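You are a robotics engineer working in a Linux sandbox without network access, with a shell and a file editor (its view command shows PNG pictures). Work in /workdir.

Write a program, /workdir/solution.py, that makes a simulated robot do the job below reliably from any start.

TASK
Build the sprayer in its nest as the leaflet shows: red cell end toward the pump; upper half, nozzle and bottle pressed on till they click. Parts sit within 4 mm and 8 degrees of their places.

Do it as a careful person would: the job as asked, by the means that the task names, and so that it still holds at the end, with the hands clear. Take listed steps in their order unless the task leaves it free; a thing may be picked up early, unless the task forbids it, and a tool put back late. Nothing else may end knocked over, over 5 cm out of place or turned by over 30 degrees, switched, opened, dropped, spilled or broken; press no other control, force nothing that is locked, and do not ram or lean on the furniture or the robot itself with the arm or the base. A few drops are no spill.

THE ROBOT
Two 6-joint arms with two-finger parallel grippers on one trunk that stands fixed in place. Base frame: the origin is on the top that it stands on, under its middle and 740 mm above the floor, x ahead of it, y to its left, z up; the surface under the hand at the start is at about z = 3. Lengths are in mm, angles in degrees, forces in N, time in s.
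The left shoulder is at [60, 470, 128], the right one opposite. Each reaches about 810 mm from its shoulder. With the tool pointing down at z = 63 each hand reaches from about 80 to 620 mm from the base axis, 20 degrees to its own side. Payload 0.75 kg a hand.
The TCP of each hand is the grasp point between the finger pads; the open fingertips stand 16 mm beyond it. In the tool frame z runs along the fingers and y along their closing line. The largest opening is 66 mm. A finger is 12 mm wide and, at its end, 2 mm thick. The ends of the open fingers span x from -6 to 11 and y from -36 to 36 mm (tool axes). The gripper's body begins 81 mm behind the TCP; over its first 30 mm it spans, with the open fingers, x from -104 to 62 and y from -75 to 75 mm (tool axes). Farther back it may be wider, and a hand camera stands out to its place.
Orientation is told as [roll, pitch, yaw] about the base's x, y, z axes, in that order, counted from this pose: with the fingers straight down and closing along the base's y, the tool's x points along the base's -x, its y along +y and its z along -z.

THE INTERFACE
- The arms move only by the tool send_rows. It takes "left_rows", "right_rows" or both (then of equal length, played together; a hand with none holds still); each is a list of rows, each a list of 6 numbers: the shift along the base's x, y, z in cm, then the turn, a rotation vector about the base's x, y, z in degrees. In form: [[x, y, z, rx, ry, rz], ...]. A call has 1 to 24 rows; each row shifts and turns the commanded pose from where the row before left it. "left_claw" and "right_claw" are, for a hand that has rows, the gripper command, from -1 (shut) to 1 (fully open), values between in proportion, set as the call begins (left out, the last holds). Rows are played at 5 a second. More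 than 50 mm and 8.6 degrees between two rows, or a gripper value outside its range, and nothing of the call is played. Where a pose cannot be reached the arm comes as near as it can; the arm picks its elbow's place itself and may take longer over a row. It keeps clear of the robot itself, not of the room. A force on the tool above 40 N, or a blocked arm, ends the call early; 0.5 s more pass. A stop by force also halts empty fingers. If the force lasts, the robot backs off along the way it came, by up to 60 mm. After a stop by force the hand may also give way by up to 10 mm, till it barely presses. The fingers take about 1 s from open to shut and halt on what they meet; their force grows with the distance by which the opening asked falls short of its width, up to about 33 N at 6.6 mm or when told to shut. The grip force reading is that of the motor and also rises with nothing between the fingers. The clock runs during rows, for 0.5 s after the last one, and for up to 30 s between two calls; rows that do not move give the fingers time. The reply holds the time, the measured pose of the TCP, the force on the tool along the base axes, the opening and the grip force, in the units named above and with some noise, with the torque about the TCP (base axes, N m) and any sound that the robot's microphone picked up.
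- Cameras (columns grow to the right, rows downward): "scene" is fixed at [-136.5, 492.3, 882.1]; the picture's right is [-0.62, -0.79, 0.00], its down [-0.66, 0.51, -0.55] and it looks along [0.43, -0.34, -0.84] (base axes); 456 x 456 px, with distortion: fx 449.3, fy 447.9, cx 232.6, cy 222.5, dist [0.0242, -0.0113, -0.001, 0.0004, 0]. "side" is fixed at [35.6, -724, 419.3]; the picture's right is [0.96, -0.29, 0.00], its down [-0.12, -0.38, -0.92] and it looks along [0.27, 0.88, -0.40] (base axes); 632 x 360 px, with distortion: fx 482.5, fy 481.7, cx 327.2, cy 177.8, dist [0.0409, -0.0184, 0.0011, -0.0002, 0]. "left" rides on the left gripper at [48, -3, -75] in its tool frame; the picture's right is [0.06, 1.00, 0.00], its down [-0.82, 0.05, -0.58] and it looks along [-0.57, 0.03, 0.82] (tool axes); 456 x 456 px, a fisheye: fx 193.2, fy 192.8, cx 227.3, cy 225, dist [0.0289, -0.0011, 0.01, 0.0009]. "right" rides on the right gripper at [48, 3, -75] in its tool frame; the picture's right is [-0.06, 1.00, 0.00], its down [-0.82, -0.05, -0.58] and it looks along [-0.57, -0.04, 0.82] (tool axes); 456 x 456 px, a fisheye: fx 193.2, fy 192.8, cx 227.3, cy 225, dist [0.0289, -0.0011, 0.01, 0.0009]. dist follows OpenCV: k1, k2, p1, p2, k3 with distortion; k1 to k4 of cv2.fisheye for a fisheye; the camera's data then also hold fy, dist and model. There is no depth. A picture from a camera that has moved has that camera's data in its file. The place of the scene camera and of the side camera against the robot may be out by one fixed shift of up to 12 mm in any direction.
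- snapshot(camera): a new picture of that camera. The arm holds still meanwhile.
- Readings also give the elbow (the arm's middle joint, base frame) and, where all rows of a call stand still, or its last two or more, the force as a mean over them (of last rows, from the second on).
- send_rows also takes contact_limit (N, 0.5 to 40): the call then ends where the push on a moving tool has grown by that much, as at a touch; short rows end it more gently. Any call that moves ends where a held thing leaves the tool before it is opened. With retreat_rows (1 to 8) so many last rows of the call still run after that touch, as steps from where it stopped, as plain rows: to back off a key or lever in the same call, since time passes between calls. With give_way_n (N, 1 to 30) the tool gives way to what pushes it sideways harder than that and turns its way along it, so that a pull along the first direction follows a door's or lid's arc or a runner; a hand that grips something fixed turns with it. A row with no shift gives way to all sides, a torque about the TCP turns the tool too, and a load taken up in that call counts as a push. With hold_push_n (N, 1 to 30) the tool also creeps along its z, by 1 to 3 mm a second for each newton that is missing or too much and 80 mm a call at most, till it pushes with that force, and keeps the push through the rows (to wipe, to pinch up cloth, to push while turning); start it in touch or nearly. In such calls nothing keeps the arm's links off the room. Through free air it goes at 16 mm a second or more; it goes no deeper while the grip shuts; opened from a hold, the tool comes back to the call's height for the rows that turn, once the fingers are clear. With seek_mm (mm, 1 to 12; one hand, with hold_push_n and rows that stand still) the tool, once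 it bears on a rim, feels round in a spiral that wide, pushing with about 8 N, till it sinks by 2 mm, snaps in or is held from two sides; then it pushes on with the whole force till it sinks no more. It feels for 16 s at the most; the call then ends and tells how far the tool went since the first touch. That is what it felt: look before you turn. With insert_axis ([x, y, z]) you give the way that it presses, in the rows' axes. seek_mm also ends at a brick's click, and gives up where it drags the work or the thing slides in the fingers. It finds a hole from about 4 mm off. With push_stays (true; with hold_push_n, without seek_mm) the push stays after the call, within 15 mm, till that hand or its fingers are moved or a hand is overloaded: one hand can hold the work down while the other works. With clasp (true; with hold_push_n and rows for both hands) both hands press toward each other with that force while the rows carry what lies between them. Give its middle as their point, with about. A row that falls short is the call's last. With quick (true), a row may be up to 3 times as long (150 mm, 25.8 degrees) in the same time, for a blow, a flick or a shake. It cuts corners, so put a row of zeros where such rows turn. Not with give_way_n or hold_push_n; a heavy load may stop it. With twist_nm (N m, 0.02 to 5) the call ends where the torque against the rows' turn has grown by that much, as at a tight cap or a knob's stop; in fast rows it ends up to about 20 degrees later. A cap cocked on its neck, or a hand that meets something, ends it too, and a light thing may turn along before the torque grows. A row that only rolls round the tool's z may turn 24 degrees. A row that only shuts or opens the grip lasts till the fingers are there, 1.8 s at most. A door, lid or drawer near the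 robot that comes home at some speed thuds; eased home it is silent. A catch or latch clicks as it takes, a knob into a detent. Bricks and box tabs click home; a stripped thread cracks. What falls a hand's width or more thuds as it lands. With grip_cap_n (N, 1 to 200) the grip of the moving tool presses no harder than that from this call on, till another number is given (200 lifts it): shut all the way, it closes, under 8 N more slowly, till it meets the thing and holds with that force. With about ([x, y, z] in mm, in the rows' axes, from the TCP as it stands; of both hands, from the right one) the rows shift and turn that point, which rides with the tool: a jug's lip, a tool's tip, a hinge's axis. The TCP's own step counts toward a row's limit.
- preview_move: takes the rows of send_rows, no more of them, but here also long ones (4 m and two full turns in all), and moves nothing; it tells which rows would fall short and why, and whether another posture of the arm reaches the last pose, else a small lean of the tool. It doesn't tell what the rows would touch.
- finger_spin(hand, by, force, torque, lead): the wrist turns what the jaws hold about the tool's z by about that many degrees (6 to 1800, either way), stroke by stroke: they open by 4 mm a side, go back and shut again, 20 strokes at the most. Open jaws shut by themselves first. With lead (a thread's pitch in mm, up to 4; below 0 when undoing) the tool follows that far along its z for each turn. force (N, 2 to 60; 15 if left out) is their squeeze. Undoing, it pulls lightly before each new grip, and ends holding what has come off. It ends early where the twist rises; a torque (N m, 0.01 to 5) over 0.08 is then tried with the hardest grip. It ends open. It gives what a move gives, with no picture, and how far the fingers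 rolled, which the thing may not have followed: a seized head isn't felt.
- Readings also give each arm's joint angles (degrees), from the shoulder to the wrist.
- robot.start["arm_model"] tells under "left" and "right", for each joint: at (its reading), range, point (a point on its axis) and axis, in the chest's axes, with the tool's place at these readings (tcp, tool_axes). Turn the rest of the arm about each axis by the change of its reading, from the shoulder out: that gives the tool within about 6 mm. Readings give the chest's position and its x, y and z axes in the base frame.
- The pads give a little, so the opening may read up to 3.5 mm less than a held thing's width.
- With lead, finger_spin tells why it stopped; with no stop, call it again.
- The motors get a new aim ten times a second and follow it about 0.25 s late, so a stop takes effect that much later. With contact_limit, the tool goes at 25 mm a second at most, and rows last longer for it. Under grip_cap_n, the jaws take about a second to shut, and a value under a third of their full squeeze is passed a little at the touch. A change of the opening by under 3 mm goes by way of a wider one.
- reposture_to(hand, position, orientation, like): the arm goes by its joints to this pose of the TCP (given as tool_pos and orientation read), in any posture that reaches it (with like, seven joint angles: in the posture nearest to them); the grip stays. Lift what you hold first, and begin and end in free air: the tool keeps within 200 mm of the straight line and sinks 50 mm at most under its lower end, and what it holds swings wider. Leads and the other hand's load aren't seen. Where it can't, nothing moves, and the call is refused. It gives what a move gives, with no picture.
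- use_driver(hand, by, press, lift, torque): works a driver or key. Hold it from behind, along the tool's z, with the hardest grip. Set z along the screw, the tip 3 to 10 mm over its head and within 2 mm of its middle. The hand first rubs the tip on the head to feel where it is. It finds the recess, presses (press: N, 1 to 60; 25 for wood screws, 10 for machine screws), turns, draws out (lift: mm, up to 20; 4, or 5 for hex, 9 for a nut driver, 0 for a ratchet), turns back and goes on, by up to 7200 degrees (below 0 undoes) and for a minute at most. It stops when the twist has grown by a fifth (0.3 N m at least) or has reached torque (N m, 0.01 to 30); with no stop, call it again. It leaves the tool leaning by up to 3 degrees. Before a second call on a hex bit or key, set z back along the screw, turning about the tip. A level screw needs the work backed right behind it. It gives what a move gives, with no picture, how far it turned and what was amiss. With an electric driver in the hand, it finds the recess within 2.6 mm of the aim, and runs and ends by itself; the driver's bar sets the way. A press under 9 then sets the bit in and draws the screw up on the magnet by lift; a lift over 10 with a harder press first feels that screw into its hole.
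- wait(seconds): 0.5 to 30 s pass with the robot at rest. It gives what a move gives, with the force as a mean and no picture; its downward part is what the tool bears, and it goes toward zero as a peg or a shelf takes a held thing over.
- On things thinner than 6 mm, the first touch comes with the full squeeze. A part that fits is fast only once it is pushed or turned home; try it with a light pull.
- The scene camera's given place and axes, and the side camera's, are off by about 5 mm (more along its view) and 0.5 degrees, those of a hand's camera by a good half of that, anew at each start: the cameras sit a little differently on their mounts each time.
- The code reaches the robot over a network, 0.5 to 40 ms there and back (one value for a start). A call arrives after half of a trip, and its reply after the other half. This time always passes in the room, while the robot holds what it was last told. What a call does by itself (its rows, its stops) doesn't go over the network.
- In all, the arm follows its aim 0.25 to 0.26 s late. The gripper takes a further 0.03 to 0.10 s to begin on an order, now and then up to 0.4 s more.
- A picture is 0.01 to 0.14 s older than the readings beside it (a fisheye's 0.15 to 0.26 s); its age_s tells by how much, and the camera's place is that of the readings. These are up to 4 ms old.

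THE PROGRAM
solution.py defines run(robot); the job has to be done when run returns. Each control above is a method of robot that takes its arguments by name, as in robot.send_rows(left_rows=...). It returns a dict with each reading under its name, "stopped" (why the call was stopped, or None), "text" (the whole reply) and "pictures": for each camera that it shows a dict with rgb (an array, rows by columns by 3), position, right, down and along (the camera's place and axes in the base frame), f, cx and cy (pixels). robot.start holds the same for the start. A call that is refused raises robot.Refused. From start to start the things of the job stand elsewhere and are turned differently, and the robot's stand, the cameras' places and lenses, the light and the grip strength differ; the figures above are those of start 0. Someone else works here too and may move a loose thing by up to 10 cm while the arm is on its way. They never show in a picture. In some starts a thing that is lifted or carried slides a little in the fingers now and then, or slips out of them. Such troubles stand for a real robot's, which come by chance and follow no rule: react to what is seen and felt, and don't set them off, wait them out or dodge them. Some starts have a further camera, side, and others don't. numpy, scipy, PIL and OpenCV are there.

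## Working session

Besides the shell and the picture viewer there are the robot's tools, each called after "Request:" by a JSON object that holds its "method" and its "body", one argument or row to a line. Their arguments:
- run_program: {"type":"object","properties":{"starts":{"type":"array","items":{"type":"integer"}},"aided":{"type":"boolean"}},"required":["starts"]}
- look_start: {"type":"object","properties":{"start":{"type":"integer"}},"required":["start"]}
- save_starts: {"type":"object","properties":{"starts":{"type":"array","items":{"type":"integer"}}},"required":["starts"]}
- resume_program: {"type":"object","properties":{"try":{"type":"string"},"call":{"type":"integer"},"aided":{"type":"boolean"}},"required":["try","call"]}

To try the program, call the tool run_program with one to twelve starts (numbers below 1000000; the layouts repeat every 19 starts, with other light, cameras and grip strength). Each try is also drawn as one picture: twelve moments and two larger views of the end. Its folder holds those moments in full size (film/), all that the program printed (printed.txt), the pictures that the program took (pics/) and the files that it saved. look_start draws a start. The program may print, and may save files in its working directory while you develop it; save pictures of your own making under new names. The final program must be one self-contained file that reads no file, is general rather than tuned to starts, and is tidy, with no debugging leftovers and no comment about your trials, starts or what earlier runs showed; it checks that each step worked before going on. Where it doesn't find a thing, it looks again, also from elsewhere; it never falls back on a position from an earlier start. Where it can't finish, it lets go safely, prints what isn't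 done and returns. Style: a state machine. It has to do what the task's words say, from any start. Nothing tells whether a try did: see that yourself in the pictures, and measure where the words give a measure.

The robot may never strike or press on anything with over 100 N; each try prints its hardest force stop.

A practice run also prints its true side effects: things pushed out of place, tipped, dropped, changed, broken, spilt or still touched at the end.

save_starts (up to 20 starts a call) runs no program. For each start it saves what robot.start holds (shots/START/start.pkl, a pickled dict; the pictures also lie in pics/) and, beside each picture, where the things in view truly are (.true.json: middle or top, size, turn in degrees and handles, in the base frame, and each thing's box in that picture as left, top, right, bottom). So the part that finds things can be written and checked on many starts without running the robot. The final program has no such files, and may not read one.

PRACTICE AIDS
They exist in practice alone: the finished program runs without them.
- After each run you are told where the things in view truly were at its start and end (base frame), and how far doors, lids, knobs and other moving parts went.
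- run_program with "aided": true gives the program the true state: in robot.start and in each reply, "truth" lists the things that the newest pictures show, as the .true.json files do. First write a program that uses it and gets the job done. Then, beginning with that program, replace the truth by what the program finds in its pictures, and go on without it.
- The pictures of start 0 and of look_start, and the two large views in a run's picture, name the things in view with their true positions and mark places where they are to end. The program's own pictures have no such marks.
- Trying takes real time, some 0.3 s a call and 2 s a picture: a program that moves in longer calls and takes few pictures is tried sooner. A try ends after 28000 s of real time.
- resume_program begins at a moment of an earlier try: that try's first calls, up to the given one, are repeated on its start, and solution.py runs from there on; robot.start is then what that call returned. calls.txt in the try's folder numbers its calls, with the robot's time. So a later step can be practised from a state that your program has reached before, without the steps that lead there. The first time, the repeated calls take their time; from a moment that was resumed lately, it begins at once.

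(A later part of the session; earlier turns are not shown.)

```bash
cd /workdir && cat src/d_arm.py src/e_parts.py
```

```text
# ---------------------------------------------------------------- the arms

class Trouble(Exception):
    """A step did not go as it should."""


class Arm:
    """One arm: its kinematics, the errors of its readings, and moves that allow for its joints' friction."""

    JOINTS = [0, 1, 3, 4, 5, 6]
    DRIFT = np.array([1.2, 1.2, 1.2, 0.4, 0.4, 0.4])

    def __init__(self, robot, side, world):
        self.robot, self.side, self.world = robot, side, world
        start, model = robot.start, robot.start['arm_model'][side]
        chest = np.array(start['chest position']).round()
        self.zero = np.array(model['at'])[self.JOINTS]
        self.range = np.array(model['range'])[self.JOINTS]
        self.pivots = np.array(model['point'])[self.JOINTS] + chest
        self.axes = unit(np.array(model['axis'])[self.JOINTS])
        u, _, v = np.linalg.svd(np.array(model['tool_axes']).T)
        self.rest = frame(np.array(model['tcp']) + chest)
        self.rest[:3, :3] = u @ v
        self.q, self.aim, self.sag = self.zero.copy(), self.zero.copy(), np.zeros(6)
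        self.error = np.zeros(12)
        self.slot = world.enlist(np.r_[np.full(6, 1.3), self.DRIFT])
        world.arms.append(self)
        self.fingers = world.add(side + ' fingers', None)
        world.suppose(self.fingers, np.eye(4), np.zeros(6), self)
        self.opening, self.held, self.grip, self.hold = None, None, None, None
        self.take(start)
        self.told_mount = inv(self.chain(self.q)[0]) @ View(start['pictures'][side]).told
        self.mount = self.told_mount

    @property
    def friction(self):
        """By how many degrees each joint trails its command; the shoulder's friction grows with the reach."""
        reach = norm(self.chain(self.q)[0][:2, 3] - self.pivots[0, :2])
        return np.array([0.15, 0.15 + 0.00135 * reach, 0.31, 0.16, 0.16, 0.15])

    def chain(self, q):
        """The tool's pose at these joint angles, and its change per degree of each joint."""
        link, pivots, axes = np.eye(4), [], []
        for pivot, axis, angle in zip(self.pivots, self.axes, q - self.zero):
            pivots.append(carry(link, pivot))
            axes.append(link[:3, :3] @ axis)
            joint = frame(turn=axis * angle)
            joint[:3, 3] = pivot - joint[:3, :3] @ pivot
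            link = link @ joint
        tool = link @ self.rest
        return tool, np.c_[np.cross(axes, tool[:3, 3] - pivots) * RAD, axes].T

    def solve(self, tool, q):
        """Joint angles near q that give this pose by the readings, or None."""
        weight = np.array([1, 1, 1, 3, 3, 3.0])
        for _ in range(30):
            now, slope = self.chain(q)
            miss, slope = gap(tool, now) * weight, slope * weight[:, None]
            if norm(miss) < 0.005:
                return q
            step = np.linalg.solve(slope.T @ slope + 0.002 * np.eye(6), slope.T @ miss)
            q = q + step * min(1, 25 / np.abs(step).max())
        return None

    def posture(self, tool, margin=0.0):
        """Joint angles, well inside the arm's reach and clear of the stand, that truly put the tool at this pose, or None."""
        tool = moved(tool, -self.error[6:])
        out, now = tool[:3, 3] - 200 * tool[:3, 2] - self.pivots[1], self.rest[:3, 3] - self.pivots[1]
        if out[0] < 10 and abs(out[1]) > 410 and out[1] * self.pivots[0, 1] < 0:
            return None
        q = self.zero.copy()
        q[0] += (math.atan2(out[1], out[0]) - math.atan2(now[1], now[0])) / RAD * self.axes[0, 2]
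        now, slope = self.chain(q)
        q[5] += gap(tool, now)[3:] @ slope[3:, 5]
        q = self.solve(tool, q)
        if q is None:
            return None
        q = (q - self.error[:6] + 180) % 360 - 180
        low = np.maximum(self.range[:, 0] + 3, [-180, -180, 19, -100, 15, -180]) + margin * np.array([1, 1, 3.5, 1, 1, 1])
        high = np.minimum(self.range[:, 1] - 3, [180, 180, 180, 100, 180, 180]) - margin
        return q if (q > low).all() and (q < high).all() else None

    def pose(self, q=None):
        """Where the tool truly is, now or at other readings."""
        return moved(self.chain((self.q if q is None else q) + self.error[:6])[0], self.error[6:])

    def error_map(self):
        return np.c_[self.chain(self.q + self.error[:6])[1], np.eye(6)]

    def state(self):
        return self.error

    def restore(self, state, change):
        self.error = state + change

    def arrive(self, q):
        """Take a new reading of the posture; what was known of the local error fades with the way gone."""
        way, self.q = gap(self.chain(q)[0], self.chain(self.q)[0]), q
        keep = math.exp(-(norm(way[:3]) + 2 * norm(way[3:])) / 200)
        local, cov = self.slot[6:], self.world.cov
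        self.error = self.error * np.repeat([1, keep], 6)
        cov[local] *= keep
        cov[:, local] *= keep
        cov[local, local] += self.DRIFT ** 2 * (1 - keep ** 2)

    def take(self, reply):
        """Take in a reply; the readings of the joints and of the tool's pose make up for each other's rounding."""
        tool = frame(reply[self.side + '_tool_pos'])
        tool[:3, :3] = Rotation.from_euler('xyz', reply[self.side + '_orientation'], degrees=True).as_matrix()
        q = np.array(reply[self.side + '_joint angles'])[self.JOINTS]
        rough, slope = self.chain(q)
        self.arrive(q + np.linalg.solve(slope.T @ slope + 1.5 * np.eye(6), slope.T @ gap(tool @ DOWN, rough)))
        self.force = np.array(reply.get(self.side + '_mean force', reply[self.side + '_wrist_force']))
        self.world.listen(reply)
        opening = reply[self.side + '_opening']
        if self.opening is None or abs(opening - self.opening) > 0.3:
            self.opening, self.fingers.shape = opening, finger_shape(opening)

    def snap(self):
        reply = self.robot.snapshot(camera=self.side)
        self.world.listen(reply)
        view = View(reply['pictures'][self.side])
        q = self.solve(view.told @ inv(self.told_mount), self.q)
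        self.arrive(self.q if q is None else q)
        local = self.slot[6:]
        self.world.cov[local, local] += (self.DRIFT * 0.25) ** 2
        view.pose = self.pose() @ self.mount
        return view

    def sync(self):
        """Make the commanded pose a known one: where the tool is now."""
        tool = self.chain(self.q)[0]
        turn = Rotation.from_matrix((tool @ DOWN)[:3, :3]).as_euler('xyz', degrees=True)
        self.aim = self.q.copy()
        self.take(self.robot.reposture_to(hand=self.side, position=tool[:3, 3].tolist(), orientation=turn.tolist(),
                                          like=np.insert(self.q, 2, 0).tolist()))

    def play(self, aims, still=0, opening=None):
        """Command these joint angles one after the other, then stand still for some rows."""
        aims = [self.aim] + [q for a, b in zip([self.aim] + aims, aims) for q in self.ramp(a, b)]
        poses = [self.chain(q)[0] for q in aims]
        rows = [(gap(b, a) * [0.1, 0.1, 0.1, 1, 1, 1]).tolist() for a, b in zip(poses, poses[1:])] + [[0.0] * 6] * still
        claw = {} if opening is None else {self.side + '_claw': float(np.clip(opening / 33 - 1, -1, 1))}
        for first in range(0, len(rows), 24):
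            reply = self.robot.send_rows(**{self.side + '_rows': rows[first:first + 24]}, **claw)
            self.take(reply)
            if reply['stopped'] or 'out of reach' in reply['text']:
                dbg('CUT', self.side, reply['stopped'], [l for l in reply['text'].split('\n') if 'reach' in l])  #DEV
                self.sync()
                if not reply['stopped']:
                    self.play([aims[max(np.argmin(norm(np.array(aims) - self.q)) - 2, 0)]], 2)
                raise Trouble('the %s arm was stopped: %s' % (self.side, reply['stopped'] or 'out of reach'))
        self.aim = aims[-1]

    def line(self, start, goal, stride=35.0):
        """Joint angles on the way from one posture to another, with the tool on a straight line."""
        first = self.chain(start)[0]
        way = self.chain(goal)[0][:3, 3] - first[:3, 3]
        count = math.ceil(max(norm(way) / stride, np.abs(goal - start).max() / (stride / 5), 1))
        path = []
        for share in np.arange(1, count + 1) / count:
            q = start + (goal - start) * share
            tool = self.chain(q)[0]
            tool[:3, 3] = first[:3, 3] + way * share
            straight = self.solve(tool, q)
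            path.append(q if straight is None else straight)
        return path

    def follow(self, path, still=0, learn=0.6, opening=None):
        """Lead the joints along a path, each one ahead by its friction; learn their sag from what is left."""
        aims, slack, friction = [], self.aim - self.q - self.sag, self.friction
        for before, q in zip([self.q] + path, path):
            slack = np.where(np.abs(q - before) > 0.02, friction * np.sign(q - before), slack)
            aims.append(q + self.sag + slack)
        self.play(aims, still, opening)
        self.sag = self.sag + learn * np.clip(path[-1] - self.q, -2, 2)

    def ramp(self, start, end):
        """Joint aims from one to another, in steps that fit in a row."""
        way = gap(self.chain(end)[0], self.chain(start)[0])
        count = math.ceil(max(norm(way[:3]) / 46, norm(way[3:]) / 8, 1))
        return [start + (end - start) * share for share in np.arange(1, count + 1) / count]

    def trim(self, tool, weight):
        """One small move toward a pose, made with those joints alone that are worth breaking loose."""
        slope = self.error_map()[:, :6] * weight[:, None]
        miss = gap(tool, self.pose()) * weight
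        best = None
        for choice in range(1, 64):
            loose = (choice >> np.arange(6)) & 1 > 0
            step = np.zeros(6)
            step[loose] = np.linalg.lstsq(slope[:, loose], miss, rcond=None)[0]
            cost = np.sum((miss - slope @ step) ** 2) + np.sum((0.1 * slope[:, loose]) ** 2)
            if best is None or cost < best[0]:
                best = cost, loose, step
        _, loose, step = best
        goal = self.q + step
        self.play([np.where(loose, goal + self.sag + self.friction * np.sign(step), self.aim)], 1)
        self.sag = self.sag + 0.35 * np.clip(goal - self.q, -0.8, 0.8) * loose

    def settle(self, tool, within, weight=(1, 1, 0.3, 0.4, 0.4, 0.4), tries=10):
        """Trim until the tool is this near to a pose, or bears on something."""
        weight = np.array(weight)
        for i in range(tries):
            if norm(gap(tool, self.pose()) * weight) < within * (1 + i / tries) or self.force[2] > 12:
                break
            self.trim(tool, weight)
        dbg('   settle', i, gap(tool, self.pose()).round(1))  #DEV

    def go(self, tool, stride=35.0, still=0, **options):
        goal = self.posture(tool)
        if goal is None:
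            raise Trouble('a pose is out of the %s arm\'s reach' % self.side)
        self.follow(self.line(self.q, goal, stride), still, **options)

    def sweep(self, height):
        """The step that lifts the tool by this much along the arc about the shoulder."""
        arc = self.error_map()[:, 1]
        return arc / arc[2] * height

    def touch_down(self, depth, force):
        """Lower the tool by the shoulder alone, so that no other joint strays, till it bears with this force."""
        start, idle = self.pose()[2, 3], self.force[2]
        aim = self.aim.copy()
        aim[1] = max(aim[1], self.q[1] + self.sag[1] + 0.35)
        while start - self.pose()[2, 3] < depth:
            before, aim = self.pose()[2, 3], aim + [0, 0.27, 0, 0, 0, 0]
            self.play([aim], 2)
            lag = (aim - self.q - self.sag)[1] - self.friction[1]
            if before - self.pose()[2, 3] < 0.4 and (self.force[2] - max(idle, 1) > force and lag > 0.1 or lag > 0.15 * force):
                break
        dbg('   touch', round(start - self.pose()[2, 3], 1), 'F', round(idle, 1), self.force[2], 'lag', (aim - self.q - self.sag)[1].round(1))  #DEV

    def ease(self, still=1, opening=None):
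        """Stop pressing."""
        slack = np.clip(self.aim - self.q - self.sag, -0.6 * self.friction, 0.6 * self.friction)
        self.play([self.q + self.sag + slack], still, opening)


# ---------------------------------------------------------------- the parts, their grips and their places

class Grip:
    """Where the pads meet a part, in its own frame. With yaw 0 they close along its y; the hand may lean about that."""

    LEANS = (0, 10, -10, 20, -20, 30, -30, 38, -38, 45, -45)

    def __init__(self, point, width, yaw=0.0, bite=4.0, room=9.0, cost=0.0, leans=LEANS, flips=(0, 180)):
        self.point, self.width, self.yaw, self.bite, self.room = np.array(point), width, yaw, bite, room
        self.cost, self.leans, self.flips = cost, leans, flips

    def tools(self):
        """Each pose of the tool that makes this grip, with how awkward it is."""
        for flip in self.flips:
            for lean in self.leans:
                yield (frame(self.point, (0, 0, self.yaw)) @ spin(y=lean) @ spin(z=flip) @ DOWN
                       @ frame((-3, 0, self.bite - 15.4)), self.cost + abs(lean) / 10)


def handle_grips(height):
    grips = [Grip((x, 9.5 - 0.05 * x, height), 15, -3, room=10, cost=0.5 + abs(x + 84) / 30) for x in (-84, -108)]
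    grips += [Grip((x, 70.6 - 0.056 * x, height), 35, -3.2, room=9, cost=abs(x + 66) / 30) for x in (-66, -88, -110)]
    return grips + [Grip((-142.3, 40, height), 14.5, 90, room=10, cost=3.5)]


def crest(view, pose, blocked, tint, stations, radius):
    """A tint along some lines on the side of a round body that faces the camera."""
    eye = carry(inv(pose), view.pose[:3, 3])
    angles = math.atan2(eye[2], eye[1]) + np.arange(-42, 43, 14) * RAD
    points = [[[x, radius * math.cos(angle), radius * math.sin(angle)] for x in stations] for angle in angles]
    return view.sample(tint, carry(pose, points), blocked)


def red_end(view, pose, blocked):
    level = np.median(crest(view, pose, blocked, 'blue', (-19, -8, 3, 18, 21), 7), 0)
    return (level[:3].min() - level[3:].max()) / 0.5


def black_ring(view, pose, blocked):
    """A narrow dark ring on an even white head, behind an even motor."""
    x = np.arange(-24, 28, 0.5)
    level = np.log(crest(view, pose, blocked, 'white', x, 12.5) + 0.05)
    motor, head, ring, cap = [level[:, among] for among in (x < -4, (x > 5) & (x < 17), abs(x - 21) < 2.5, x > 23)]
    uneven = np.abs(motor[:, 8:] + motor[:, :-8] - 2 * motor[:, 4:-4]).max() + head.std(1).max()
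    return np.median(np.minimum(head.mean(1), cap.max(1)) - ring.min(1)) / (0.16 + 3 * uneven)


def roughness(view, pose, blocked, height):
    lines = [[[x, y, height] for y in np.arange(-90, 45, 3.0)] for x in (-14, -7, 0, 7, 14)]
    steps = np.abs(np.diff(np.log(view.sample('white', carry(pose, lines), blocked) + 0.05)))
    steps = steps[np.isfinite(steps)]
    return np.percentile(steps, 60) if len(steps) > 60 else np.nan


def ribs(view, pose, blocked):
    return roughness(view, pose, blocked, -8) / 0.022


def smooth_back(view, pose, blocked):
    return 0.022 / (roughness(view, pose, blocked, 17) + 1e-3)


class Part:
    """What is known of a part beforehand.

    seat: its pose in the lower half's frame; free: how far back from there it is clear of everything;
    drop: how far above it is let go; entry: the way it is pushed on; stock: its pose on the tray, in the nest's frame;
    ledge: a shift from its seat to level ground beside its groove, and how much higher it stands there;
    rest: how it lies on a level surface; axis: the axis that it is round about;
    mark: a test, passed above 1, that tells it and its direction from what has the same outline.
    """

    def __init__(self, name, shape, seat, grips, free, rest, drop=0.0, entry=None, stock=None, ledge=None, axis=None,
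                 mark=None):
        self.name, self.shape, self.seat, self.grips, self.free, self.rest = name, shape, seat, grips, free, rest
        self.drop, self.entry, self.stock, self.ledge, self.axis, self.mark = drop, entry, stock, ledge, axis, mark


def lying(height, *turn):
    return frame((0, 0, height), turn or (0, 0, 0))


def rod_grips(width, bite, shift):
    return [Grip((x, 0, 0), width, bite=bite, room=room, cost=abs(x) / shift + (9 - room) / 5)
            for x in (0, shift, -shift) for room in (9, 4)]


HOUSING_IN_NEST = frame((58.2, -0.2, 27.5))
PARTS = {part.name: part for part in [
    Part('lower half', LOWER, frame(), handle_grips(-6.5), 20, lying(20.5, 0, -2.45, 0), mark=ribs),
    Part('cell', CELL, frame((-98.8, 80.3, -5)), rod_grips(14.3, 3.5, 9), 12, lying(7.2), drop=7, axis=0, mark=red_end),
    Part('pump', PUMP, frame((0, 12, 0), (0, 0, -90)), rod_grips(24, 4, 12), 13, lying(12), drop=5, axis=0,
         mark=black_ring),
    Part('collar', COLLAR, frame((-26.7, -57.9, 0)), [Grip((0, 0, 7), 22.6, 90, room=6)], 10, lying(13.2), axis=0,
         stock=frame((-55, -241.7, 20)), ledge=((4.5, 0, 0), 2.6)),
    Part('muzzle plate', MUZZLE, frame((0, -95, 0)), [Grip((0, 0, 11), 4.9, bite=4.5, room=7)], 10, lying(17),
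         stock=frame((109.8, -277.7, 23.3)), ledge=((0, 4, 0), 1.85)),
    Part('switch panel', PANEL, frame((0, 94.5, 0)), [Grip((0, 0, 11), 6, bite=4.5, room=7)], 10, lying(17),
         stock=frame((109.9, -204.3, 23.3)), ledge=((0, 13, 0), -2.5)),
    Part('upper half', UPPER, frame(), handle_grips(7), 12, lying(0), mark=smooth_back),
    Part('nozzle', NOZZLE, frame((0, -107.5, 0)), [Grip((0, -1, 0), 17.5, 90, bite=1.2, room=7, leans=(-17,), flips=(180,))],
         19, lying(8.5), entry=np.array([0, 1, 0]), axis=1, stock=frame((48.9, -307.5, 15.3))),
    Part('bottle', BOTTLE, frame((-73, -57.9, 0)), [Grip((-5, 0, 0), 36, bite=6)], 23, lying(18),
         entry=np.array([1, 0, 0]), axis=0, stock=frame((-46.1, -302.8, 24.3))),
]}
PRESS_POINTS = [(-38, 38, 13.4), (0, -55, 19.6), (0, 70, 19.6), (-110, 78, 13.4), (-5, 10, 19.6)]
BODY = [(x, side * y) for x, y in ((62, 35), (25, 75), (0, 25), (-30, 75), (-67, 57), (-104, 40)) for side in (-1, 0, 1)]
HAND = np.vstack([[(x, y, z) for x, y in BODY for z in (-81, -111)], box(-40, 40, -40, 40, -220, -220)])
```

```bash
cd /workdir && cat src/f_cell.py
```

```text
# ---------------------------------------------------------------- the workplace: looking, travelling, gripping

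class Bench:
    """Both arms and what is known of the things on the table."""

    CRUISE, WALL, STAND = 95, 392, 55
    OUTLOOKS = [(0, 10), (-140, -50), (-160, -190), (20, -190), (20, -400), (-140, -330), (110, -90), (-130, 130), (-70, 280),
                (80, 250), (220, 300), (200, 440), (-70, 430), (-200, 280), (60, -540), (-120, -500)]
    NEAR_STAND = [(90, 0), (30, -150), (30, 150), (40, -300), (40, 300)]

    def __init__(self, robot):
        self.robot, self.world = robot, World()
        self.arms = [Arm(robot, side, self.world) for side in ('left', 'right')]
        self.nest = self.world.add('nest', NEST_AND_TRAY)
        self.things = {name: self.world.add(name, part.shape) for name, part in PARTS.items()}
        for name, thing in self.things.items():
            thing.part, thing.bite, thing.tried = PARTS[name], 0.0, []
            if thing.part.axis is not None:
                thing.freedom[3 + thing.part.axis] = 0
        self.lower, self.upper = self.things['lower half'], self.things['upper half']
        self.things['cell'].bed, self.lower.least = self.lower, 0.12
        self.seated, self.leaflet_end = [], 180

    # ---- seeing

    def calibrate(self, arm, view):
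        """Find where the camera sits against the fingers."""
        best, fingers = (0.7, None), arm.fingers
        for start in np.vstack([np.zeros(3), 8 * np.eye(3), -8 * np.eye(3), box(-6, 6, -6, 6, -7, 7)]):
            self.world.suppose(fingers, frame(start), (3, 3, 4, 0.2, 0.2, 0.2), arm)
            best = max(best, (self.world.fit(view, arm, [fingers])[fingers][0], fingers.own), key=lambda option: option[0])
            if best[0] > 0.92:
                break
        if best[1] is not None:
            arm.mount = inv(best[1]) @ arm.mount
        self.world.suppose(fingers, np.eye(4), np.zeros(6), arm)
        view.pose = arm.pose() @ arm.mount
        return best[1] is not None

    def orient(self, arm, view, enough=0.8):
        """Find the nest afresh in a picture, and with it how far the arm's readings are out."""
        view.pose = arm.pose() @ arm.mount
        merit, pose = view.spot(self.nest.shape, frame(), self.blocker(view, [arm.fingers]), (-6, 7), 1)[0]
        memo, hints, known = self.world.memo(), {self.nest: inv(view.pose) @ pose}, self.nest.known
        if not known:
            self.world.suppose(self.nest, frame(pose[:3, 3]), (40, 40, 0, 0, 0, 1))
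        self.world.cov[arm.slot[:6], arm.slot[:6]] += 1
        found, visible = self.world.fit(view, arm, [self.nest], hints)[self.nest]
        dbg('   orient', arm.side, round(merit, 2), round(found, 2), round(visible, 2), self.nest.own[:2, 3])  #DEV
        if found > enough and visible > 0.15:
            return True
        self.world.recall(memo)
        self.nest.known = known
        return False

    def study(self, arm, view, *things):
        """Fit these things and the fixed ones to a picture; give those that it bears out, with their scores."""
        anchors = [self.nest] + [self.lower] * (self.lower in self.seated)
        fitted = [thing for thing in dict.fromkeys(anchors + list(things)) if thing.known]
        memo = self.world.memo()
        scores = self.world.fit(view, arm, fitted)
        if scores[self.nest][0] < 0.55 and scores[self.nest][1] > 0.22:
            self.world.recall(memo)
            self.orient(arm, view)
            memo, scores = self.world.memo(), self.world.fit(view, arm, fitted)
        for thing in fitted[1:]:
            glimpsed = thing not in things and (scores[thing][1] < 0.25 or norm(thing.pose[:3, 3] - view.pose[:3, 3]) > 280)
            if glimpsed or scores[thing][0] > (0.75 if thing in things else 0.62):
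                continue
            before, best, enough = memo, self.world.memo(), max(scores[thing][0] + 0.15, 0.6)
            for swing in (0, 6, -6, 12, -12, 19, -19, 26, -26, 34, -34):
                if swing and (not thing.holder or scores[thing][0] > 0.6):
                    break
                self.world.recall(before)
                if thing.holder:
                    self.world.loosen(thing, np.full(6, 3 if thing in (self.lower, self.upper) else 1))
                    self.world.hinge(thing, swing, 6)
                else:
                    self.world.loosen(thing, (5, 5, 4, 6, 6, 7) if thing in things else np.full(6, 3))
                wide, again = self.world.memo(), self.world.fit(view, arm, fitted)
                if again[thing][0] > enough:
                    dbg('   widened', thing.name, swing, np.round(scores[thing], 2), np.round(again[thing], 2))  #DEV
                    memo, best, scores, enough = wide, self.world.memo(), again, again[thing][0]
            self.world.recall(best)
        dbg('   look', len(self.robot.log) - 1, arm.side[0], ' '.join('%s %.2f/%.2f' % (t.name, *scores[t]) for t in fitted if scores[t][1]))  #DEV
        self.robot.note(view)  #DEV
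        seen = [thing for thing in fitted if scores[thing][0] > 0.45]
        if any(scores[thing][1] and thing not in seen for thing in fitted):
            self.world.recall(memo)
            self.world.fit(view, arm, seen)
        return {thing: scores[thing][0] for thing in seen if thing not in things or not self.mark(view, thing) < 0.3}

    def reverse(self, arm, view, thing, enough):
        """Believe that a part lies end for end, if its outline then scores more than this."""
        memo = self.world.memo()
        self.world.suppose(thing, moved(thing.pose, (0, 0, 0, 0, 0, 180)), np.full(6, 2))
        if self.world.fit(view, arm, [thing])[thing][0] > enough:
            return True
        self.world.recall(memo)
        return False

    def mark(self, view, thing):
        """How clearly a part shows what tells it from others and end from end; nan where that is hidden."""
        if thing.part.mark is None or thing.holder or thing in self.seated:
            return np.nan
        return thing.part.mark(view, thing.pose, self.blocker(view, [arm.fingers for arm in self.arms]))

    def look(self, arm, *things):
        return self.study(arm, arm.snap(), *things)

    def blocker(self, view, things):
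        """A test for which points in space are hidden by these things or by the leaflet, or lie off the table."""
        def blocked(points):
            x, y, _ = carry(inv(self.nest.own), points).T
            hidden = ((x > 175) & (y < self.leaflet_end - 20) & (y > -410) | (x > self.WALL + 25)) & self.nest.known
            for thing in things:
                back = inv(thing.pose)
                hidden |= (thing.shape.pierced(carry(back, view.pose[:3, 3]), carry(back, points), 1.5) < 1).any(1)
            return hidden
        return blocked

    def others(self, thing):
        return [other for other in self.things.values() if other.known and other is not thing and not other.holder]

    def relief(self, points, bodies):
        """The height of the highest of some (shape, pose) bodies, or of the table, under each point."""
        points = points * [1, 1, 0]
        eye, height = points.mean(0) + [0, 0, 1e4], np.zeros(len(points))
        for shape, pose in bodies:
            back = inv(pose)
            height = np.maximum(height, 1e4 * (1 - shape.pierced(carry(back, eye), carry(back, points)).min(1)))
        return height

    def recognise(self, arm, view, thing, anywhere=False):
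        """Try the likely poses of a part in a picture. If none holds, gives the best place for a closer look."""
        part, eye = thing.part, view.pose[:3, 3]
        blocked = self.blocker(view, [arm.fingers] + [other for other in self.others(thing) if not anywhere])
        heights = (3, 34) if anywhere and thing is self.upper else (3,)
        guesses = [(*guess, height) for height in heights for guess in view.spot(part.shape, raised(part.rest, height), blocked)]
        lead, last = None, thing.own
        for merit, pose, height in sorted(guesses, key=lambda guess: -guess[0])[:6]:
            if merit < 0.42:
                break
            lift = max(np.median(self.relief(carry(pose, part.shape.points), [(self.nest.shape, self.nest.own)])) - height, -3)
            pose = moved(pose, (eye - pose[:3, 3]) * lift / (eye[2] - pose[2, 3]))
            doubt = (8, 8, 1.5, 1, 1, 4) if thing in (self.lower, self.upper) else (4, 4, 4, 5, 5, 6)
            doubt = np.maximum(doubt, 5 * anywhere)
            flips = (0, 180) if pose[:3, 0] @ last[:3, 0] > 0 else (180, 0)
            for flip in flips if part.axis is not None else (0,):
                memo = self.world.memo()
                self.world.suppose(thing, moved(pose, (0, 0, 0, 0, 0, flip)), doubt)
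                found, visible = self.world.fit(view, arm, [thing])[thing]
                mark = self.mark(view, thing) if part.mark else 2
                dbg('   guess', len(self.robot.log) - 1, thing.name, '%.2f' % merit, thing.own[:3, 3].round(), round(heading(thing.own)), '%.2f/%.2f mark %.1f' % (found, visible, mark))  #DEV
                if found > 0.65 and visible > 0.6 and mark > 1 and norm(thing.own[:3, 3] - eye) < 1.35 * eye[2]:
                    self.bound_leaflet(thing)
                    return None
                if lead is None and found > 0.6 and not mark < 0.4:
                    lead = carry(thing.own, part.shape.points.mean(0))
                self.world.recall(memo)
        thing.known, thing.own = False, last
        return lead

    def bound_leaflet(self, thing):
        """The leaflet's stand cannot reach to where a housing half lies."""
        x, y, _ = carry(inv(self.nest.own) @ thing.pose, thing.shape.points).T
        if thing in (self.lower, self.upper) and y.min() > 0:
            self.leaflet_end = (y[x > 205] + 10).min(initial=self.leaflet_end)

    def search(self, thing):
        """Look for a part where it was last seen, then all over the table, then once more from other angles.

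        Gives the arm that saw it, or None.
        """
        last = carry(thing.own, thing.shape.points.mean(0))
        places = sorted((carry(self.nest.own, (x, y, 0)) for x, y in self.OUTLOOKS), key=lambda place: norm(place - last))
        places += [np.array([x, y, 0.0]) for x, y in self.NEAR_STAND]
        for distance, turn in ((220, 0), (190, 50)):
            queue, followed = [last] + places, []
            while queue:
                place = queue.pop(0)
                close = thing not in (self.lower, self.upper) and any(place is lead for lead in followed)
                arm, view = self.peer(place, 150 if close else distance, turn)
                if arm is None:
                    continue
                self.study(arm, view)
                for other in [other for other in self.things.values() if not other.known and other is not thing]:
                    if other not in self.seated:
                        self.recognise(arm, view, other)
                lead = self.recognise(arm, view, thing)
                if not thing.known and (turn or place is last):
                    lead = self.recognise(arm, view, thing, anywhere=True)
                if thing.known:
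                    return arm
                if lead is not None and len(followed) < 6 and all(norm(lead - old) > 30 for old in followed):
                    followed.append(lead)
                    queue.insert(0, lead)
        return None

    # ---- travelling

    def intrusion(self, points):
        """How deep points lie in the room of the leaflet behind the nest, of the wall, or of the robot's stand."""
        x, y, z = carry(inv(self.nest.own), points).T
        depth = np.min([x - 145 - 0.5 * z, self.leaflet_end - y, y + 430, 290 - z], 0)
        depth = np.maximum(depth, 3 * (points[:, 0] - self.nest.own[0, 3] - self.WALL)) * self.nest.known
        depth = np.maximum(depth, 5 * (np.where(z < 75, 65, 40) - np.hypot(points[:, 0].clip(0), points[:, 1])))
        for arm in self.arms:
            depth = np.maximum(depth, np.minimum(95 - norm(points[:, :2] - arm.pivots[0, :2]), 190 - z))
        return max(depth.max(), 0)

    def cramped(self, tool, load=None):
        """How far the hand, and what it carries, would reach into room that is better left alone."""
        hand = carry(tool, HAND)
        points = hand if load is None else np.vstack([hand, carry(tool @ load.own, load.shape.points[::7])])
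        return max(self.intrusion(points), 3 * (48 - hand[:, 2].min()))

    def above(self, arm, tool, height):
        """The posture over a pose at a height, drawn in toward the shoulder as far as the reach demands."""
        tool = raised(tool, max(height - tool[2, 3], 0))
        inward = np.r_[unit(arm.pivots[0, :2] - tool[:2, 3]), 0]
        for draw in range(0, 120, 8):
            q = arm.posture(moved(tool, inward * draw))
            if q is not None:
                return q
        return arm.posture(tool) if height <= tool[2, 3] else None

    def hover(self, arm, tool, stride, **options):
        """Go straight to a pose in free air, or as near to it as the reach allows."""
        goal = self.above(arm, tool, 0)
        arm.follow(arm.line(arm.q, arm.q if goal is None else goal, stride), **options)

    def travel(self, arm, tool, opening=None, alone=True):
        """Go to a pose, or as nearly over it as the reach allows, by way of a safe height."""
        goal = self.above(arm, tool, 0)
        if goal is None:
            raise Trouble('a pose is out of the %s arm\'s reach' % arm.side)
        way, stops = gap(tool, arm.pose()), [arm.q, goal]
        if norm(way[:2]) > 25 or np.abs(goal - arm.q).max() > 15:
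            if alone:
                self.make_way(arm)
            ends = [self.above(arm, end, self.CRUISE) for end in (arm.pose(), tool)]
            first, last = [stop if end is None else end for stop, end in zip(stops, ends)]
            stops = [arm.q, first, *self.detour(arm, first, last), last, goal]
        path = [q for a, b in zip(stops, stops[1:]) if b is goal or np.abs(a - b).max() > 0.3 for q in arm.line(a, b)]
        arm.follow(path, still=2, opening=opening)

    def detour(self, arm, first, last):
        """Postures to pass through, if the straight way is cramped."""
        def worst(*stops):
            return max(self.cramped(arm.chain(q)[0], arm.held) for a, b in zip(stops, stops[1:]) for q in arm.line(a, b, 60))

        def shifted(q, step):
            tool = moved(arm.chain(q)[0], step)
            return arm.solve(tool, q) if arm.posture(tool) is not None else None
        best, enough = (worst(first, last), []), max(worst(first, first), worst(last, last)) + 3
        middle = arm.line(first, last)
        for step in ((0, 0, 90), (-70, 0, 40), (0, 70, 70), (-70, 70, 50), (70, 0, 70), (0, -70, 70), (-130, 0, 50)):
            for stops in ([middle[len(middle) // 2]], [first, last], [first], [last]):
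                if best[0] <= enough:
                    return best[1]
                stops = [shifted(q, np.array(step)) for q in stops]
                if all(q is not None for q in stops):
                    best = min(best, (worst(first, *stops, last), stops), key=lambda option: option[0])
        if best[0] > enough: dbg('   CRAMPED WAY', best[0], enough)  #DEV
        return min(best, (worst(first, self.home(arm), last), [self.home(arm)]), key=lambda option: option[0])[1]

    def home(self, arm):
        return arm.posture(frame((250, 0.8 * arm.pivots[0, 1], 170)) @ DOWN)

    def send_home(self, arm):
        first = self.above(arm, arm.pose(), 130)
        first, last = arm.q if first is None else first, self.home(arm)
        stops = [arm.q, first, *self.detour(arm, first, last), last]
        arm.follow([q for a, b in zip(stops, stops[1:]) for q in arm.line(a, b)])

    def mate(self, arm):
        return self.arms[arm is self.arms[0]]

    def make_way(self, arm):
        """Send the other arm to its own side."""
        other = self.mate(arm)
        if abs(other.pose()[1, 3]) < 0.6 * abs(other.pivots[0, 1]) or other.pose()[2, 3] < 130:
            self.send_home(other)

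    def outlook(self, arm, point, distance, slant, lean, turn=0.0):
        """The tool pose that has the camera look at a point from its shoulder's side, or None if it can't be taken."""
        out = point[:2] - arm.pivots[0, :2]
        bearing = frame((*point[:2], 10), (0, 0, math.atan2(out[1], out[0]) / RAD + turn))
        tool = bearing @ spin(y=-lean) @ DOWN
        tool[:3, 3] = carry(bearing @ spin(y=-slant), (0, 0, distance)) - tool[:3, :3] @ arm.mount[:3, 3]
        return tool if tool[2, 3] > 70 and self.cramped(tool) < 5 and arm.posture(tool, 3) is not None else None

    def peer(self, point, distance, turn=0.0, wanted=0.0):
        """The arm that can look at a point on the table from most nearly the wanted slant, and its picture."""
        options = [(abs(slant - wanted) + norm(point[:2] - arm.pivots[0, :2]) / 30, arm, slant)
                   for arm in self.arms for slant in (0, 10, -10, 22, 30, 40, 50)]
        for _, arm, slant in sorted(options, key=lambda option: option[0]):
            tool = self.outlook(arm, point, distance, slant, max(slant - 8, 0), turn)
            if tool is not None:
                self.travel(arm, tool, opening=66)
                return arm, arm.snap()
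        return None, None

    def survey(self, point, turn, *things, slant=0.0):
        """Look at some things round a point from above; give those that the picture bears out."""
        arm, view = self.peer(point, 190 - slant, turn, slant)
        return self.study(arm, view, *things) if arm else {}

    def post_lookout(self, arm, housing):
        """Bring the other arm to where it sees the housing from beside this one, and give it; None if it can't."""
        other = self.mate(arm)
        point = carry(housing, (-30, 60 * np.sign(other.pivots[0, 1]), 0))
        for slant, distance in ((32, 210), (38, 230), (45, 250), (50, 300)):
            tool = self.outlook(other, point, distance, slant, slant)
            if tool is not None:
                mine, theirs = [carry(pose, np.vstack([HAND, box(0, 0, -40, 40, 16, 16)])) for pose in (arm.pose(), tool)]
                across = unit((mine.mean(0) - theirs.mean(0)) * [1, 1, 0])
                if (mine @ across).min() - (theirs @ across).max() > 20:
                    self.travel(other, tool, opening=66, alone=False)
                    return other
        return None

    # ---- gripping

    def stubbed(self, thing, pose, grip, hold):
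        """How deep the open fingers would go into the table or into what lies beside a part."""
        half = grip.width / 2
        fingers = [[x, side * y, z] for side in (-1, 1) for z, xs, thick in ((15.4, (-2, 3, 8), 2.6), (0, (-8, 1, 11), 9.3))
                   for x in xs for y in (half + 1.5, half + grip.room, half + grip.room + thick)]
        fingers = carry(pose @ hold, fingers)
        bodies = [(other.shape, other.pose) for other in self.others(thing) + [self.nest] if other not in self.seated]
        return max((self.relief(fingers, bodies) + 1 - fingers[:, 2]).max(), 0)

    def plan(self, thing, start, target):
        """The least awkward way to take a thing from a pose to another: its cost, and the arm, the grip, the tool's pose
        in the thing's frame and how far round a round thing the hand comes. Ways like those that have failed cost more.
        """
        part, best = thing.part, (12, None)
        rolls = [(np.eye(4), 0)] + [(frame(turn=np.eye(3)[part.axis] * angle), 4) for angle in (20, -20) if part.axis is not None]
        options = [(cost + extra, grip, hold, roll) for grip in part.grips for hold, cost in grip.tools() for roll, extra in rolls]
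        back = np.zeros(3) if part.entry is None else -part.entry * part.free
        beside = [target @ frame(part.ledge[0])] if part.ledge else []
        for cost, grip, hold, roll in sorted(options, key=lambda option: option[0]):
            if cost < best[0]:
                cost += (self.cramped(start @ roll @ hold) + self.cramped(target @ hold)) / 4
            if cost < best[0]:
                cost += min(self.stubbed(thing, start @ roll, grip, hold), 8)
            approaches = raised(start @ roll, 20), raised(target @ frame(back), part.free)
            for arm in self.arms if cost < best[0] else ():
                postures = [arm.posture(pose @ hold, 3) for pose in (start @ roll, target, *beside)]
                if all(q is not None for q in postures) and all(arm.posture(pose @ hold, 1) is not None for pose in approaches):
                    total = cost + sum(max(50 - q[2], 0) / 20 + max(q[2] - 132, 0) / 5 + abs(q[5]) / 1000 for q in postures[:2])
                    total += max(46 - min(q[2] for q in postures[1:]), 0) / 2 * (part.entry is None)
                    total += sum(2 for q in postures[:2] for old in thing.tried if np.abs(q - old).max() < 8)
                    best = min(best, (total, (arm, grip, hold, roll)), key=lambda option: option[0])
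        if best[1] and start is thing.own: dbg('   plan', thing.name, round(best[0], 1), best[1][0].side, best[1][1].point, best[1][1].room, 'lean', round(math.acos(min(1, -(start @ best[1][2])[2, 2])) / RAD), 'roll', gap(best[1][3], np.eye(4))[3:].sum().round())  #DEV
        return best

    def pinch(self, thing, arm, grip, hold, roll):
        """Close the fingers on a thing, looking at it on the way down."""
        def over(back):
            return thing.pose @ hold @ frame((0, 0, thing.bite - back))

        def sight():
            view = arm.snap()
            score = self.study(arm, view, thing).get(thing)
            if not score:
                thing.known = False
                raise Trouble('the %s is not where it was' % thing.name)
            if thing.part.entry is not None and self.reverse(arm, view, thing, score + 0.08):
                raise Trouble('the %s lies the other way round' % thing.name)
        top = thing.shape.points[:, 2].max() - grip.point[2] + grip.bite
        thing.own = thing.own @ roll
        thing.tried.append(arm.posture(thing.pose @ hold))
        self.travel(arm, over(top + 30), opening=grip.width + 2 * grip.room)
        self.world.loosen(thing, (2, 2, 0.3, 0.3, 0.3, 2))
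        sight()
        arm.go(over(top + 4), 15, still=2)
        sight()
        arm.settle(over(top + 4), 1.2)
        arm.go(over(0), 6, still=1, learn=0.3)
        arm.settle(over(0), 0.9, (0.7, 0.7, 1, 0.3, 0.3, 0.3), 5)
        arm.ease(9, opening=0)
        own = inv(arm.pose()) @ thing.pose
        dbg('   gripped', thing.name, arm.opening, gap(own, inv(hold)).round(1))  #DEV
        if not grip.width - 4 < arm.opening < grip.width + 1.8:
            thing.bite = np.clip(thing.bite + (1 if arm.opening < grip.width else -1), -1.5, 1.5)
            arm.play([], 6, opening=grip.width + 2 * grip.room)
            raise Trouble('the fingers did not close on the %s' % thing.name)
        own[1, 3] -= carry(own, grip.point)[1]
        self.world.suppose(thing, own, (1.5, 1.5, 1.5, 2, 2, 2), arm)
        arm.held, arm.grip, arm.hold = thing, grip, inv(own)
        thing.tried.pop()

    def watch(self, arm, lookout=None):
        """See how the held part lies in the fingers, with the hand's own camera or with the other one."""
        self.world.loosen(arm.held, (0.4, 0.4, 0.4, 1, 1, 0.7) if lookout else np.full(6, 0.3))
        self.world.hinge(arm.held, 0, 1)
        if arm.opening < arm.grip.width - 4.2 or arm.held not in self.look(lookout or arm, arm.held):
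            raise Trouble('the %s does not lie in the fingers as it should' % arm.held.name)
        if self.dangles(arm):
            raise Trouble('the %s has swung in the fingers' % arm.held.name)

    def dangles(self, arm):
        """Whether the held part has swung so far between the pads that it has to be taken afresh."""
        swing = gap(inv(arm.held.own), arm.hold)[3:] * arm.held.freedom[3:]
        return not (arm.held.part.drop or arm.held.part.ledge) and norm(swing) > 14

    def carriage(self, arm):
        """The tool's pose in the held part's frame when that is put down; a dangling part rights itself as it lands."""
        return arm.hold if self.dangles(arm) else inv(arm.held.own)

    def poke(self, point, force, first):
        """Bear with shut fingertips on a point, given in the lower half's frame. Gives the arm; None if neither reaches."""
        holds = [frame(point, (0, 0, yaw)) @ DOWN @ frame((-3, 0, -15.4)) for yaw in (0, 45, -45, 90, -90)]
        for hold in holds:
            for arm in (first, self.mate(first)):
                tool = self.lower.pose @ hold
                if arm.posture(tool, 5) is not None and not self.cramped(tool):
                    self.travel(arm, raised(tool, 25), opening=0)
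                    arm.play([], 4)
                    self.jostle()
                    self.look(arm)
                    tool = self.lower.pose @ hold
                    arm.go(moved(tool, arm.sweep(9)), 8, still=2)
                    arm.settle(moved(tool, arm.sweep(8)), 1.2)
                    arm.touch_down(18, force)
                    return arm
        return None

    def jostle(self, slide=1.0):
        """Allow for the housing having slid in the nest at a touch."""
        self.world.loosen(self.lower, (slide, slide, 0.1, 0.1, 0.1, 0.5))

    def let_go(self, arm, room=4.0):
        """Stop pressing, open the fingers a little and draw the hand back."""
        if arm.held and not arm.held.part.drop:
            arm.ease()
        if arm.held:
            self.world.suppose(arm.held, arm.held.pose, (1.5, 1.5, 2, 2, 2, 2))
        arm.held = None
        arm.play([], 7, opening=arm.opening + 1 + 2 * room)
        self.hover(arm, arm.pose() @ frame((0, 0, -12)), 5, learn=0)
        self.hover(arm, arm.pose() @ frame((0, 0, -25)), 15, still=4, opening=66)
```

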